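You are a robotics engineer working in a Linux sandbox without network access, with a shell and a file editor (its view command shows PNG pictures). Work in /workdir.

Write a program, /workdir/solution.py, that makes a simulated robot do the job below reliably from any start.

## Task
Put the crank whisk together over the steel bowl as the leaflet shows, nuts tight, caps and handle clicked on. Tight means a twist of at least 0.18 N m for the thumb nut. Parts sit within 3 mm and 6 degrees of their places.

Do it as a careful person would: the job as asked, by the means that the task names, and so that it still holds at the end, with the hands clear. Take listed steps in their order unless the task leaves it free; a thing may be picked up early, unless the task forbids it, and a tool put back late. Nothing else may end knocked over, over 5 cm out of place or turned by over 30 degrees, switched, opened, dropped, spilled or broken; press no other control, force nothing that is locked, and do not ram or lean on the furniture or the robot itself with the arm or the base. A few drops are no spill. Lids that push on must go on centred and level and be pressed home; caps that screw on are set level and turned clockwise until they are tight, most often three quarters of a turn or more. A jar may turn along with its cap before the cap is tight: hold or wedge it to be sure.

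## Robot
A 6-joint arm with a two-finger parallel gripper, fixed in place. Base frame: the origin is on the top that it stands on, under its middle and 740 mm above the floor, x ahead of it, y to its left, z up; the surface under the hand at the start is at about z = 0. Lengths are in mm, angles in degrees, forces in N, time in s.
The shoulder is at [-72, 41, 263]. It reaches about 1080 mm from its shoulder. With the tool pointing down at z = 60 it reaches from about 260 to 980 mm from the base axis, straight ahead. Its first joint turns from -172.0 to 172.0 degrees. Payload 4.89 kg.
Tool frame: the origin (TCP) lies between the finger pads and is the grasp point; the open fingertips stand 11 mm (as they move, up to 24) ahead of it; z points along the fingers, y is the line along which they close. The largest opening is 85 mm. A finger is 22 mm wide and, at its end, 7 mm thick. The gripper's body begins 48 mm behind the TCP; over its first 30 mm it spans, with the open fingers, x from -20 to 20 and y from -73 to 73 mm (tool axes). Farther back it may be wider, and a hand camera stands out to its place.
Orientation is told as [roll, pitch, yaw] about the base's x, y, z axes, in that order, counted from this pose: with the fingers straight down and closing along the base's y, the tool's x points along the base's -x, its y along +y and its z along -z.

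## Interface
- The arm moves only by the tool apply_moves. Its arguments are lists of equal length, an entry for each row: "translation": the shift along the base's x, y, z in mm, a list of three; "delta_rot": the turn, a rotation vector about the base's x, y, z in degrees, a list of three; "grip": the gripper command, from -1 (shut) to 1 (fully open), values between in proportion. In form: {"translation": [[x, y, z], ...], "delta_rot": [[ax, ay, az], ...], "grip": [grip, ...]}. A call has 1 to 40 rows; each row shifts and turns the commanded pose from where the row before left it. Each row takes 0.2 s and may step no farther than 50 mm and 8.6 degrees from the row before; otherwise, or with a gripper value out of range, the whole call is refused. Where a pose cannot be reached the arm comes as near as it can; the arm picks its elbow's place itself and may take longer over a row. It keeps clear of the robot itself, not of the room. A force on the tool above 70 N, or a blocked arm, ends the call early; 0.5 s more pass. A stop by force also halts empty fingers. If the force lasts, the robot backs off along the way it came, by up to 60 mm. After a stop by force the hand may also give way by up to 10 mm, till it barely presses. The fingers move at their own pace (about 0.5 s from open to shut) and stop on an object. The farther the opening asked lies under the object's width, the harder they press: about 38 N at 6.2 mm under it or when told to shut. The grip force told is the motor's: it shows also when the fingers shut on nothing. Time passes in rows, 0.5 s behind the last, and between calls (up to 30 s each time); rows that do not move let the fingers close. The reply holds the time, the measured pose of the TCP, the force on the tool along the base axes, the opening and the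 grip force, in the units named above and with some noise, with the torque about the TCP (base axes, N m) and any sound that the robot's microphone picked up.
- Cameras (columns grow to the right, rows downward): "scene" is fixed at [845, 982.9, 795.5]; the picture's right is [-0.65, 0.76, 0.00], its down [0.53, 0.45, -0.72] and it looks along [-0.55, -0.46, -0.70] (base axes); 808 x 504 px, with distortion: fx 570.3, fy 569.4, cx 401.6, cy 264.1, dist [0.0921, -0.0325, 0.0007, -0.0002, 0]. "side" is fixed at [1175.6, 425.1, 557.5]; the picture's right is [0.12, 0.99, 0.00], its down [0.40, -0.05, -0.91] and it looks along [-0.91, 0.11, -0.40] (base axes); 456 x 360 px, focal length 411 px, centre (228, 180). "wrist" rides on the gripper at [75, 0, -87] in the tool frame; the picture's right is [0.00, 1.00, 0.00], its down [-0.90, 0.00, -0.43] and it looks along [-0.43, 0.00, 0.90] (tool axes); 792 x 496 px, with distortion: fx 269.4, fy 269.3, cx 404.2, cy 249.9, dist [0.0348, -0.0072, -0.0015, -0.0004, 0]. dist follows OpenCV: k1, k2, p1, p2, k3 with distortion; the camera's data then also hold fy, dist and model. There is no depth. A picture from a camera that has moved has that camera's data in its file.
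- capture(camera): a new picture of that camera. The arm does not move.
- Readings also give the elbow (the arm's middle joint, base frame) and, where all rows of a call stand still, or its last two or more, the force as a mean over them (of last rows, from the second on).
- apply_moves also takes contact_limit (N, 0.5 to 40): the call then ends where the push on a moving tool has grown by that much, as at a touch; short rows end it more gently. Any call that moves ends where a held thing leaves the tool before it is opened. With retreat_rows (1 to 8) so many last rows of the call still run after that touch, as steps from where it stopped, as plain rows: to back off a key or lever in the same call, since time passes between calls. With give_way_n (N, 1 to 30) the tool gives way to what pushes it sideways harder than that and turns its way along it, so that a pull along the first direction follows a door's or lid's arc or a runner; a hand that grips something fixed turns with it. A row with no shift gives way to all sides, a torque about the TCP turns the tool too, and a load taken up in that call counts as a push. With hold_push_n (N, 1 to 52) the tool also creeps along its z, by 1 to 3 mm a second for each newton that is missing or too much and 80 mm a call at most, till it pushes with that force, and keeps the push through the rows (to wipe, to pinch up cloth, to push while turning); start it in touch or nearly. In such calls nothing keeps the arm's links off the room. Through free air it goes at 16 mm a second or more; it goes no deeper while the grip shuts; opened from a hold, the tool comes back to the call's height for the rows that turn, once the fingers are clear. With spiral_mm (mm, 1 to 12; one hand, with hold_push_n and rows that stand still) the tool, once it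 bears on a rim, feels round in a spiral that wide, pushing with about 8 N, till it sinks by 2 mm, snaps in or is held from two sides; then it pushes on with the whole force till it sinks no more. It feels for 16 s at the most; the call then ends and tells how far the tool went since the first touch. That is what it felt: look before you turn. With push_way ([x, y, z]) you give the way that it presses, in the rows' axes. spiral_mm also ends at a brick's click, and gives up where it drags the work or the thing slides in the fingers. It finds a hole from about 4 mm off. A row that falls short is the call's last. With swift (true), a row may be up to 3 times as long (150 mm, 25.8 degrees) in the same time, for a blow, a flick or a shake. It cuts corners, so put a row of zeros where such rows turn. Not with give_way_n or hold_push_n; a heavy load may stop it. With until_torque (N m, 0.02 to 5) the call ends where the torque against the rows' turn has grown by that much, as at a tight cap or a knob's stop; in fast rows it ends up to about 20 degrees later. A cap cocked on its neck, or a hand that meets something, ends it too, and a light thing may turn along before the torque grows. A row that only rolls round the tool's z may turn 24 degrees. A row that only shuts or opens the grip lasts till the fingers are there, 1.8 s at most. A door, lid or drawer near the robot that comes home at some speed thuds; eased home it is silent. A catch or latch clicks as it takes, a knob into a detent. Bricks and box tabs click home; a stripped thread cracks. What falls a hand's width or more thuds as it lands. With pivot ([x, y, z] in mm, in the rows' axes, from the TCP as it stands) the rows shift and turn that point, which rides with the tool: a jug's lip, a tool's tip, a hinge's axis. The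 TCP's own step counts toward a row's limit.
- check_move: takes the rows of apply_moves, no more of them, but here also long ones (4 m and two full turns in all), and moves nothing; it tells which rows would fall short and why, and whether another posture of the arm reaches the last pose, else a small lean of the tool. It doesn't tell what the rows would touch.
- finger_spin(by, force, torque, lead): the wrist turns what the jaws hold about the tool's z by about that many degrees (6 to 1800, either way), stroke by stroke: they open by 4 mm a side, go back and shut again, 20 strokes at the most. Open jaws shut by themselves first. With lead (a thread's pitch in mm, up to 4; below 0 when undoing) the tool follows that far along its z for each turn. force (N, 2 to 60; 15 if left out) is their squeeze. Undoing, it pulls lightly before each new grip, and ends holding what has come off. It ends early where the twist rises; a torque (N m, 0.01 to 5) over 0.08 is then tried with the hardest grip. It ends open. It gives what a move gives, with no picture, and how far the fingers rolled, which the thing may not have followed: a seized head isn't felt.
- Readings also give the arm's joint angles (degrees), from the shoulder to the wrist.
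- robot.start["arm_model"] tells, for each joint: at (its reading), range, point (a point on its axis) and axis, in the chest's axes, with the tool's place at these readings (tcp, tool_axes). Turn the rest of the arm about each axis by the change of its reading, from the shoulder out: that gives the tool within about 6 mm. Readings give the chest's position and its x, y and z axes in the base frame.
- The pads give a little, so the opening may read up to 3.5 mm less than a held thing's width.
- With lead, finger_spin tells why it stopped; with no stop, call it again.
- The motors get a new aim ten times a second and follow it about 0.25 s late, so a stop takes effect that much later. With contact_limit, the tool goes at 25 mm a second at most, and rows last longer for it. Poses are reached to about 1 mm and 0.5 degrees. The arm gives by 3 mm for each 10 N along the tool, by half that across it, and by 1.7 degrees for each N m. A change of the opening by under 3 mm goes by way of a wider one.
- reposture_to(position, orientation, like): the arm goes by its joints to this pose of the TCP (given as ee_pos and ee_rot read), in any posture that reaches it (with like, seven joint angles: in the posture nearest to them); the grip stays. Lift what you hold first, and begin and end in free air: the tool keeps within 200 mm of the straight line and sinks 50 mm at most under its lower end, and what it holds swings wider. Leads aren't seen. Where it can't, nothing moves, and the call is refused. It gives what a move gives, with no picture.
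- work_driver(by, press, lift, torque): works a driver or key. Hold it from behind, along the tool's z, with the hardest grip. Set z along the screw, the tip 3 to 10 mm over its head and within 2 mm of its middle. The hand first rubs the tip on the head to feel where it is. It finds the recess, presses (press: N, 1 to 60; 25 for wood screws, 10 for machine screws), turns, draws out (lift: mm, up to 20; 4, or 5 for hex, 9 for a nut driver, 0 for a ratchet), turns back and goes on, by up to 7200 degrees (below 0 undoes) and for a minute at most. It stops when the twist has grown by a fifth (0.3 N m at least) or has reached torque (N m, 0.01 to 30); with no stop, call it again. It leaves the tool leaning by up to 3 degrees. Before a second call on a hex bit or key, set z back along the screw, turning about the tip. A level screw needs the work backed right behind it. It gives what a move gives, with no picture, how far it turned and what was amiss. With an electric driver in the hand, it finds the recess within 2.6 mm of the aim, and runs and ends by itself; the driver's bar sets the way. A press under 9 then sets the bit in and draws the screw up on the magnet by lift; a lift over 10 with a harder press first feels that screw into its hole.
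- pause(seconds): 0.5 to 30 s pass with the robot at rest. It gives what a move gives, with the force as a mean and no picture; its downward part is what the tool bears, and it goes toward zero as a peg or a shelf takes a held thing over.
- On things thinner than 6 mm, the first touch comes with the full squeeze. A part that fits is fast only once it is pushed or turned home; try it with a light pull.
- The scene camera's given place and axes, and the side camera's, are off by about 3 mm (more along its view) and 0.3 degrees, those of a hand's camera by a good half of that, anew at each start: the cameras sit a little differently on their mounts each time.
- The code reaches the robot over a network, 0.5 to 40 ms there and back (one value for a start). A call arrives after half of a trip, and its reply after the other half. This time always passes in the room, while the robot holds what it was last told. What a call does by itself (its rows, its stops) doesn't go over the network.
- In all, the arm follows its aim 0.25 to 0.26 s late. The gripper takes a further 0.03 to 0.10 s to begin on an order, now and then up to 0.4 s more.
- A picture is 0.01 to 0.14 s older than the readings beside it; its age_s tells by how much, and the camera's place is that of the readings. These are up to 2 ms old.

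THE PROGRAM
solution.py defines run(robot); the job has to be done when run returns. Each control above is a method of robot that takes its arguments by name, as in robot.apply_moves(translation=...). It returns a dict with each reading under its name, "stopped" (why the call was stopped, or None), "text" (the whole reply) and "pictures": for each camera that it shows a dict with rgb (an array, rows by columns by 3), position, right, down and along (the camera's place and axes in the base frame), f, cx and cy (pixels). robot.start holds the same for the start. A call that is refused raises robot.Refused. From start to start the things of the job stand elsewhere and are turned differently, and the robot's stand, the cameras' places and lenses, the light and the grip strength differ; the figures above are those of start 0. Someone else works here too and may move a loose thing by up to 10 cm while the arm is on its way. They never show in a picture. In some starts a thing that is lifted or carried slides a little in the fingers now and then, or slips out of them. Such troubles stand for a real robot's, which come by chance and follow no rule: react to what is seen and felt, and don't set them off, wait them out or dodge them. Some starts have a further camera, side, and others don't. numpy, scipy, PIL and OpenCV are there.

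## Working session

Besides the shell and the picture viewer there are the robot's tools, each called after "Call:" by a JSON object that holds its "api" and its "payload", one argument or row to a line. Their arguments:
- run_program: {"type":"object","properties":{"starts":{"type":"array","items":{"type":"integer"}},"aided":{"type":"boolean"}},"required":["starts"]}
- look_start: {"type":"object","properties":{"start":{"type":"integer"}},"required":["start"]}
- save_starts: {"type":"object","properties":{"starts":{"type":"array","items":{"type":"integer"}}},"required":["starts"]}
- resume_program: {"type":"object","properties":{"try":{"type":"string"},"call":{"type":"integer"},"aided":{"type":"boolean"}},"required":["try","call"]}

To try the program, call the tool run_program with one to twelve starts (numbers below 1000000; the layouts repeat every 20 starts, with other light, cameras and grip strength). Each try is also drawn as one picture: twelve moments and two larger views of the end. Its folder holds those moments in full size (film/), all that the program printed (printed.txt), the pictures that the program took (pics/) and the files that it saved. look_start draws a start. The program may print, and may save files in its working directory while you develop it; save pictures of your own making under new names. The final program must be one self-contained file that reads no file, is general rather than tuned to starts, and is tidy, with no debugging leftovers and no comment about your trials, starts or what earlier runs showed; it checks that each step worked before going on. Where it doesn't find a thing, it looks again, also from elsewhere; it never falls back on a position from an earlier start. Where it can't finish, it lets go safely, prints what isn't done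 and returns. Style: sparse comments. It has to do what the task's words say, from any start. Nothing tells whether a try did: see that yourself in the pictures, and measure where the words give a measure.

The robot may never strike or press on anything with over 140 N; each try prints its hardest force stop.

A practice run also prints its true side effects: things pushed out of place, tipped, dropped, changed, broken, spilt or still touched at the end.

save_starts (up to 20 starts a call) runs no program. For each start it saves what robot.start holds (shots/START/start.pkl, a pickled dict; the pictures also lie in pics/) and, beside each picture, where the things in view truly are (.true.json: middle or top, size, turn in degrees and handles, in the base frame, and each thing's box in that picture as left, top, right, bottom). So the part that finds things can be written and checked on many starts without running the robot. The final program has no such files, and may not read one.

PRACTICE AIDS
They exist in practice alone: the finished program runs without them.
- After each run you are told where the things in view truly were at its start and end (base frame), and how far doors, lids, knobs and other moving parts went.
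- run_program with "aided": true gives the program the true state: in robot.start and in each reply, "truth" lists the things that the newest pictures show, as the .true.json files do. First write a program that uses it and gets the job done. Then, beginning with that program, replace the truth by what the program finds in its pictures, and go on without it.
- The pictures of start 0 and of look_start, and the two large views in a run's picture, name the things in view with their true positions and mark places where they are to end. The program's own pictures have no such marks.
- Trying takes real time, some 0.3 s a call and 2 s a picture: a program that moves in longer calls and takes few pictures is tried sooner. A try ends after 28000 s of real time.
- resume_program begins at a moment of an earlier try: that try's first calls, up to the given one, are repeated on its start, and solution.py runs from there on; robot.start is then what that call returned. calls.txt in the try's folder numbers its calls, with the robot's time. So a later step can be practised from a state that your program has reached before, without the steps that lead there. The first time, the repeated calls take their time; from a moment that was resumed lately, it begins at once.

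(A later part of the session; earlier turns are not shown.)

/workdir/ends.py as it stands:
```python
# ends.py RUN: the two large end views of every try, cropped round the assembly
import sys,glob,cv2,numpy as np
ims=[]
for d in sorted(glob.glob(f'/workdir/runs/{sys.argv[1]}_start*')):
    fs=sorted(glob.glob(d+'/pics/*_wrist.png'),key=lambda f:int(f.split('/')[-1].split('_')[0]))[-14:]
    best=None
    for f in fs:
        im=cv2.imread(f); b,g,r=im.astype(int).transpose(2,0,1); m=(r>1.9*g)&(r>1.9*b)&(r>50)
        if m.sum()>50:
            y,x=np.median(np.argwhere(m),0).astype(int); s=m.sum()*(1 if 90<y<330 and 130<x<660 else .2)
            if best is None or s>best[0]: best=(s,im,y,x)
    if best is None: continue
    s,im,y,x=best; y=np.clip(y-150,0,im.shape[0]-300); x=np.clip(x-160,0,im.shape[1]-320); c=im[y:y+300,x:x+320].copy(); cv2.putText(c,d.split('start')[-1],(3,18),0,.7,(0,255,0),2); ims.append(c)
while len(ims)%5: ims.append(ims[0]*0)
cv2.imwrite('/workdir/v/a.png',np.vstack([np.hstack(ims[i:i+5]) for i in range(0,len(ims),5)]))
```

```bash
cd /workdir && nproc; uptime; ls -ld --time-style=full-iso final_045.py final_047.py runs/045_start13{0,9} runs/046* runs/047* runs/048* runs/049* runs/050* src/h_plans.py | awk '{print $7, $9}' | cut -c1-8,19-; for d in runs/047_start180 runs/047_start183 runs/049_start2 runs/050_start2 runs/046_start11; do echo $d $(wc -l < $d/calls.txt) $(ls $d/pics | grep -c png); done; grep -n "^==" runs/050_start2/log.txt runs/049_start2/log.txt runs/049_start5/log.txt runs/050_start5/log.txt| head -20
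```

```text
2
 19:04:01 up  6:42,  0 users,  load average: 0.21, 0.51, 0.40
17:05:37 final_045.py
17:43:08 final_047.py
17:27:53 runs/045_start130
17:27:55 runs/045_start139
17:41:29 runs/046_start11
18:09:41 runs/047_start180
18:09:34 runs/047_start181
17:50:22 runs/047_start182
18:10:53 runs/047_start183
18:10:07 runs/047_start184
18:10:55 runs/047_start185
18:08:21 runs/047_start186
18:17:58 runs/047_start187
18:09:33 runs/047_start188
18:10:45 runs/047_start189
18:31:29 runs/048_start182
18:31:35 runs/048_start5
18:33:16 runs/048_start6
18:31:32 runs/048_start9
18:40:20 runs/049_start2
18:39:38 runs/049_start3
18:41:18 runs/049_start5
19:03:01 runs/050_start2
19:02:27 runs/050_start3
19:02:21 runs/050_start5
18:57:33 src/h_plans.py
runs/047_start180 660 140
runs/047_start183 729 148
runs/049_start2 181 54
runs/050_start2 170 49
runs/046_start11 151 44
runs/050_start2/log.txt:104:== ring 0 175.40 58.41
runs/050_start2/log.txt:153:== bowl 0 302.50 77.99
runs/049_start2/log.txt:68:== ring 0 135.80 32.72
runs/049_start2/log.txt:93:== ring 1 207.30 46.98
runs/049_start2/log.txt:121:== bowl 0 288.50 61.56
runs/049_start5/log.txt:78:== ring 0 154.00 29.62
runs/049_start5/log.txt:103:== ring 1 220.40 44.90
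runs/049_start5/log.txt:121:== ring 2 268.20 58.41
runs/049_start5/log.txt:149:== bowl 0 337.10 71.94
runs/050_start5/log.txt:69:== ring 0 147.40 34.15
runs/050_start5/log.txt:113:== bowl 0 257.60 52.82
```

Call:
{"api": "run_program", "payload": {
  "starts": [202,205,206,191,195]
}}

```text
start 202: the program ran to its end; ended at 1502 s after 825 calls; force stops 0; side effects: none; picture: runs/051_start202/film.png
truly, at the start (base frame, mm): whisk stand middle [383.0, -97.0, 79.0], turned 58.0 degrees; bowl ring middle [213.0, 101.0, 6.0], turned -71.0 degrees; footed steel bowl middle [381.0, 300.0, 52.0], turned 44.0 degrees; gear bridge middle [592.0, 49.0, 37.0], turned -43.0 degrees; spacer middle [648.0, -159.0, 20.0], turned -173.0 degrees; wire whisk middle [597.0, -169.0, 22.0], turned 148.0 degrees; small gear middle [944.0, -116.0, 9.0], turned 112.0 degrees; spacer middle [667.0, -432.0, 20.0], turned -135.0 degrees; wire whisk middle [850.0, -284.0, 26.0], turned 9.0 degrees; small gear middle [750.0, -463.0, 9.0], turned 92.0 degrees; crank gear middle [656.0, -264.0, 32.0], turned -14.0 degrees; sugar funnel middle [865.0, -236.0, 116.0], turned -40.0 degrees; thumb nut middle [675.0, -516.0, 8.0], turned -35.0 degrees; spindle cap middle [701.0, -399.0, 7.0], turned 125.0 degrees; thumb nut middle [921.0, -403.0, 8.0], turned -130.0 degrees; spindle cap middle [415.0, -418.0, 7.0], turned -74.0 degrees
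truly, at the end (base frame, mm): whisk stand middle [382.0, -96.0, 79.0], turned 58.0 degrees; bowl ring middle [382.0, -96.0, 24.0], turned -135.0 degrees; footed steel bowl middle [381.0, -97.0, 70.0], turned -68.0 degrees; gear bridge middle [406.0, -111.0, 169.0], turned -122.0 degrees; spacer middle [449.0, 13.0, 113.0], turned -130.0 degrees; wire whisk middle [405.0, -61.0, 111.0], turned -106.0 degrees; small gear middle [360.0, -132.0, 158.0], turned 28.0 degrees; spacer middle [314.0, -204.0, 113.0], turned 98.0 degrees; wire whisk middle [360.0, -132.0, 111.0], turned 153.0 degrees; small gear middle [405.0, -61.0, 158.0], turned 24.0 degrees; crank gear middle [374.0, -109.0, 181.0], turned -122.0 degrees; sugar funnel middle [437.0, -130.0, 148.0], turned -47.0 degrees; thumb nut middle [314.0, -204.0, 153.0], turned -69.0 degrees; spindle cap middle [360.0, -132.0, 175.0], turned 128.0 degrees; thumb nut middle [450.0, 13.0, 153.0], turned -155.0 degrees; spindle cap middle [405.0, -61.0, 175.0], turned -111.0 degrees
Setbacks on the way: ring: the ring slipped out of the fingers; bridge: the bridge slid down and hangs by its top; whisk: it is not where it was; whisk: it is not where it was; crank: the crank slipped out of the fingers.

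start 205: the program ran to its end; ended at 1259 s after 671 calls; force stops 0; side effects: none; picture: runs/051_start205/film.png
truly, at the start (base frame, mm): whisk stand middle [415.0, -191.0, 79.0], turned 75.0 degrees; bowl ring middle [208.0, -35.0, 6.0], turned -51.0 degrees; footed steel bowl middle [361.0, 319.0, 52.0], turned 106.0 degrees; gear bridge middle [597.0, -19.0, 37.0], turned -44.0 degrees; spacer middle [925.0, -413.0, 20.0], turned 157.0 degrees; wire whisk middle [562.0, -386.0, 22.0], turned -54.0 degrees; small gear middle [708.0, -456.0, 9.0], turned 169.0 degrees; spacer middle [584.0, -337.0, 20.0], turned -71.0 degrees; wire whisk middle [778.0, -452.0, 22.0], turned 176.0 degrees; small gear middle [658.0, -505.0, 9.0], turned 66.0 degrees; crank gear middle [678.0, -318.0, 32.0], turned -46.0 degrees; sugar funnel middle [858.0, -309.0, 116.0], turned -59.0 degrees; thumb nut middle [607.0, -247.0, 8.0], turned -167.0 degrees; spindle cap middle [561.0, -411.0, 7.0], turned -50.0 degrees; thumb nut middle [884.0, -460.0, 8.0], turned -112.0 degrees; spindle cap middle [816.0, -538.0, 7.0], turned -154.0 degrees
truly, at the end (base frame, mm): whisk stand middle [414.0, -191.0, 79.0], turned 75.0 degrees; bowl ring middle [414.0, -193.0, 24.0], turned -59.0 degrees; footed steel bowl middle [415.0, -192.0, 70.0], turned 18.0 degrees; gear bridge middle [441.0, -198.0, 169.0], turned -105.0 degrees; spacer middle [448.0, -68.0, 113.0], turned -144.0 degrees; wire whisk middle [426.0, -151.0, 111.0], turned -51.0 degrees; small gear middle [404.0, -233.0, 158.0], turned 119.0 degrees; spacer middle [381.0, -315.0, 113.0], turned -94.0 degrees; wire whisk middle [404.0, -233.0, 111.0], turned 0.0 degrees; small gear middle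 [426.0, -151.0, 158.0], turned 75.0 degrees; crank gear middle [411.0, -206.0, 181.0], turned -104.0 degrees; sugar funnel middle [476.0, -208.0, 148.0], turned -48.0 degrees; thumb nut middle [381.0, -315.0, 153.0], turned 170.0 degrees; spindle cap middle [426.0, -151.0, 175.0], turned -79.0 degrees; thumb nut middle [448.0, -67.0, 153.0], turned -137.0 degrees; spindle cap middle [404.0, -233.0, 175.0], turned 165.0 degrees
Setbacks on the way: whisk: the whisk slipped out of the fingers.

start 206: the program ran to its end; ended at 1251 s after 679 calls; force stops 0; side effects: none; picture: runs/051_start206/film.png
truly, at the start (base frame, mm): whisk stand middle [462.0, -146.0, 79.0], turned -39.0 degrees; bowl ring middle [205.0, -40.0, 6.0], turned -55.0 degrees; footed steel bowl middle [358.0, 185.0, 52.0], turned -47.0 degrees; gear bridge middle [570.0, 0.0, 37.0], turned -42.0 degrees; spacer middle [441.0, -447.0, 20.0], turned -13.0 degrees; wire whisk middle [623.0, -479.0, 22.0], turned -45.0 degrees; small gear middle [687.0, -333.0, 9.0], turned -29.0 degrees; spacer middle [869.0, -487.0, 20.0], turned -32.0 degrees; wire whisk middle [780.0, -172.0, 64.0], turned -43.0 degrees; small gear middle [759.0, -359.0, 9.0], turned -2.0 degrees; crank gear middle [646.0, -278.0, 32.0], turned -122.0 degrees; sugar funnel middle [874.0, -286.0, 116.0], turned -30.0 degrees; thumb nut middle [767.0, -609.0, 8.0], turned -154.0 degrees; spindle cap middle [511.0, -365.0, 7.0], turned -96.0 degrees; thumb nut middle [476.0, -406.0, 8.0], turned 123.0 degrees; spindle cap middle [768.0, -440.0, 7.0], turned -113.0 degrees
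truly, at the end (base frame, mm): whisk stand middle [462.0, -146.0, 79.0], turned -39.0 degrees; bowl ring middle [462.0, -145.0, 24.0], turned -73.0 degrees; footed steel bowl middle [462.0, -145.0, 70.0], turned -93.0 degrees; gear bridge middle [480.0, -124.0, 169.0], turned -39.0 degrees; spacer middle [561.0, -227.0, 113.0], turned 73.0 degrees; wire whisk middle [430.0, -119.0, 111.0], turned 16.0 degrees; small gear middle [430.0, -119.0, 158.0], turned -32.0 degrees; spacer middle [363.0, -65.0, 113.0], turned 94.0 degrees; wire whisk middle [494.0, -171.0, 111.0], turned 165.0 degrees; small gear middle [494.0, -171.0, 158.0], turned -65.0 degrees; crank gear middle [474.0, -155.0, 181.0], turned -39.0 degrees; sugar funnel middle [503.0, -96.0, 148.0], turned 36.0 degrees; thumb nut middle [363.0, -65.0, 153.0], turned -24.0 degrees; spindle cap middle [494.0, -171.0, 175.0], turned -90.0 degrees; thumb nut middle [561.0, -227.0, 153.0], turned 174.0 degrees; spindle cap middle [430.0, -119.0, 175.0], turned -107.0 degrees

start 191: the program ran to its end; ended at 1420 s after 798 calls; force stops 0; side effects: none; picture: runs/051_start191/film.png
truly, at the start (base frame, mm): whisk stand middle [295.0, -345.0, 79.0], turned -90.0 degrees; bowl ring middle [248.0, -66.0, 6.0], turned -66.0 degrees; footed steel bowl middle [450.0, 30.0, 52.0], turned 91.0 degrees; gear bridge middle [444.0, -294.0, 37.0], turned -92.0 degrees; spacer middle [335.0, -605.0, 20.0], turned 98.0 degrees; wire whisk middle [187.0, -521.0, 22.0], turned 29.0 degrees; small gear middle [17.0, -647.0, 9.0], turned 17.0 degrees; spacer middle [284.0, -877.0, 20.0], turned 76.0 degrees; wire whisk middle [373.0, -775.0, 22.0], turned -66.0 degrees; small gear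 middle [192.0, -640.0, 9.0], turned -151.0 degrees; crank gear middle [376.0, -691.0, 32.0], turned 111.0 degrees; sugar funnel middle [480.0, -716.0, 116.0], turned -93.0 degrees; thumb nut middle [182.0, -264.0, 8.0], turned -124.0 degrees; spindle cap middle [145.0, -628.0, 7.0], turned 49.0 degrees; thumb nut middle [256.0, -696.0, 8.0], turned -68.0 degrees; spindle cap middle [346.0, -548.0, 7.0], turned -180.0 degrees
truly, at the end (base frame, mm): whisk stand middle [295.0, -345.0, 79.0], turned -90.0 degrees; bowl ring middle [295.0, -346.0, 24.0], turned -176.0 degrees; footed steel bowl middle [294.0, -346.0, 70.0], turned 13.0 degrees; gear bridge middle [323.0, -344.0, 169.0], turned -90.0 degrees; spacer middle [295.0, -473.0, 113.0], turned 85.0 degrees; wire whisk middle [295.0, -303.0, 111.0], turned 98.0 degrees; small gear middle [295.0, -303.0, 158.0], turned 25.0 degrees; spacer middle [295.0, -217.0, 113.0], turned -13.0 degrees; wire whisk middle [295.0, -387.0, 111.0], turned 16.0 degrees; small gear middle [295.0, -387.0, 158.0], turned 147.0 degrees; crank gear middle [295.0, -359.0, 181.0], turned -89.0 degrees; sugar funnel middle [360.0, -344.0, 148.0], turned -32.0 degrees; thumb nut middle [294.0, -217.0, 153.0], turned 156.0 degrees; spindle cap middle [295.0, -303.0, 175.0], turned 59.0 degrees; thumb nut middle [295.0, -473.0, 153.0], turned -82.0 degrees; spindle cap middle [295.0, -387.0, 175.0], turned -150.0 degrees
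Setbacks on the way: spacer: the spacer slipped out of the fingers; whisk: it is not where it was; crank: the crank slipped out of the fingers.

start 195: the program ran to its end; ended at 1392 s after 782 calls; force stops 0; side effects: none; picture: runs/051_start195/film.png
truly, at the start (base frame, mm): whisk stand middle [142.0, -324.0, 79.0], turned -166.0 degrees; bowl ring middle [211.0, -76.0, 6.0], turned -80.0 degrees; footed steel bowl middle [478.0, -17.0, 52.0], turned 173.0 degrees; gear bridge middle [447.0, -330.0, 37.0], turned -98.0 degrees; spacer middle [27.0, -616.0, 20.0], turned -123.0 degrees; wire whisk middle [311.0, -721.0, 22.0], turned -175.0 degrees; small gear middle [46.0, -497.0, 9.0], turned 39.0 degrees; spacer middle [109.0, -730.0, 20.0], turned 174.0 degrees; wire whisk middle [257.0, -843.0, 22.0], turned -5.0 degrees; small gear middle [83.0, -574.0, 9.0], turned -94.0 degrees; crank gear middle [44.0, -768.0, 32.0], turned 99.0 degrees; sugar funnel middle [437.0, -765.0, 116.0], turned -107.0 degrees; thumb nut middle [286.0, -488.0, 8.0], turned 87.0 degrees; spindle cap middle [254.0, -558.0, 7.0], turned -145.0 degrees; thumb nut middle [224.0, -704.0, 8.0], turned -140.0 degrees; spindle cap middle [302.0, -571.0, 7.0], turned 109.0 degrees
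truly, at the end (base frame, mm): whisk stand middle [236.0, -292.0, 79.0], turned -167.0 degrees; bowl ring middle [237.0, -293.0, 24.0], turned -127.0 degrees; footed steel bowl middle [237.0, -292.0, 70.0], turned 65.0 degrees; gear bridge middle [242.0, -319.0, 169.0], turned -167.0 degrees; spacer middle [361.0, -264.0, 113.0], turned -82.0 degrees; wire whisk middle [277.0, -282.0, 111.0], turned 121.0 degrees; small gear middle [194.0, -302.0, 158.0], turned -27.0 degrees; spacer middle [112.0, -320.0, 113.0], turned 158.0 degrees; wire whisk middle [194.0, -302.0, 111.0], turned 166.0 degrees; small gear middle [277.0, -282.0, 158.0], turned 9.0 degrees; crank gear middle [221.0, -296.0, 181.0], turned -167.0 degrees; sugar funnel middle [250.0, -355.0, 148.0], turned -115.0 degrees; thumb nut middle [361.0, -264.0, 153.0], turned 29.0 degrees; spindle cap middle [194.0, -302.0, 175.0], turned 148.0 degrees; thumb nut middle [111.0, -321.0, 153.0], turned 176.0 degrees; spindle cap middle [277.0, -282.0, 175.0], turned 121.0 degrees
Setbacks on the way: nut: the nut slipped out of the fingers.
```

```bash
cd /workdir; ls -ld --time-style=full-iso runs/051* | awk '{print $7, $9}'; cmp solution.py final_051.py && echo same; python3 ends.py 051; tail -n 3 runs/047_start18{5,6,7,8,9}/printed.txt
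```

```text
19:33:42.248667016 runs/051_start191
19:33:12.936665780 runs/051_start195
19:35:20.044671141 runs/051_start202
19:30:52.568659859 runs/051_start205
19:31:56.544662558 runs/051_start206
same
==> runs/047_start185/printed.txt <==
Setbacks on the way: bowl: it does not go in; crank: it is not where it was.

==> runs/047_start186/printed.txt <==

==> runs/047_start187/printed.txt <==
Setbacks on the way: nut: the nut slipped out of the fingers; crank: it does not go in; crank: it has shifted in the fingers; crank: it is not where it was.

==> runs/047_start188/printed.txt <==

==> runs/047_start189/printed.txt <==
Setbacks on the way: gear: the gear slipped out of the fingers; gear: the gear slipped out of the fingers; crank: it is not where it was.
```

View /workdir/v/a.png

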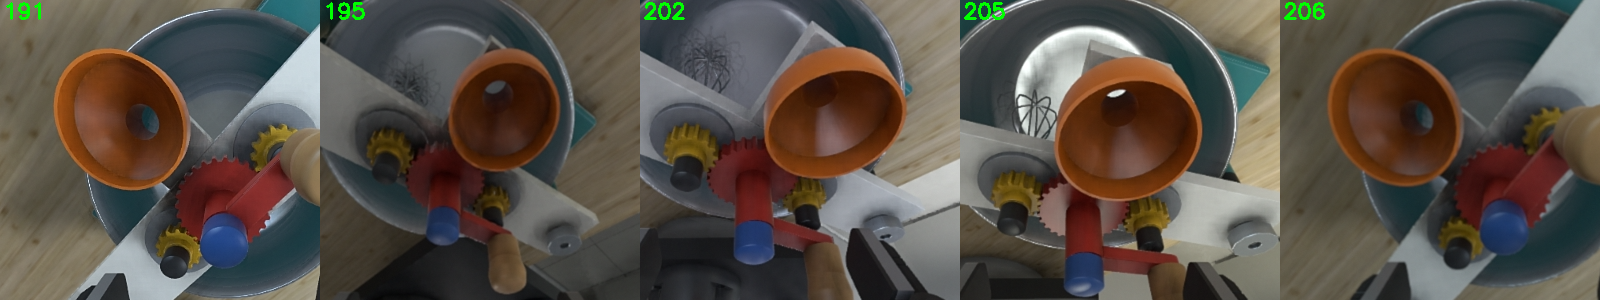

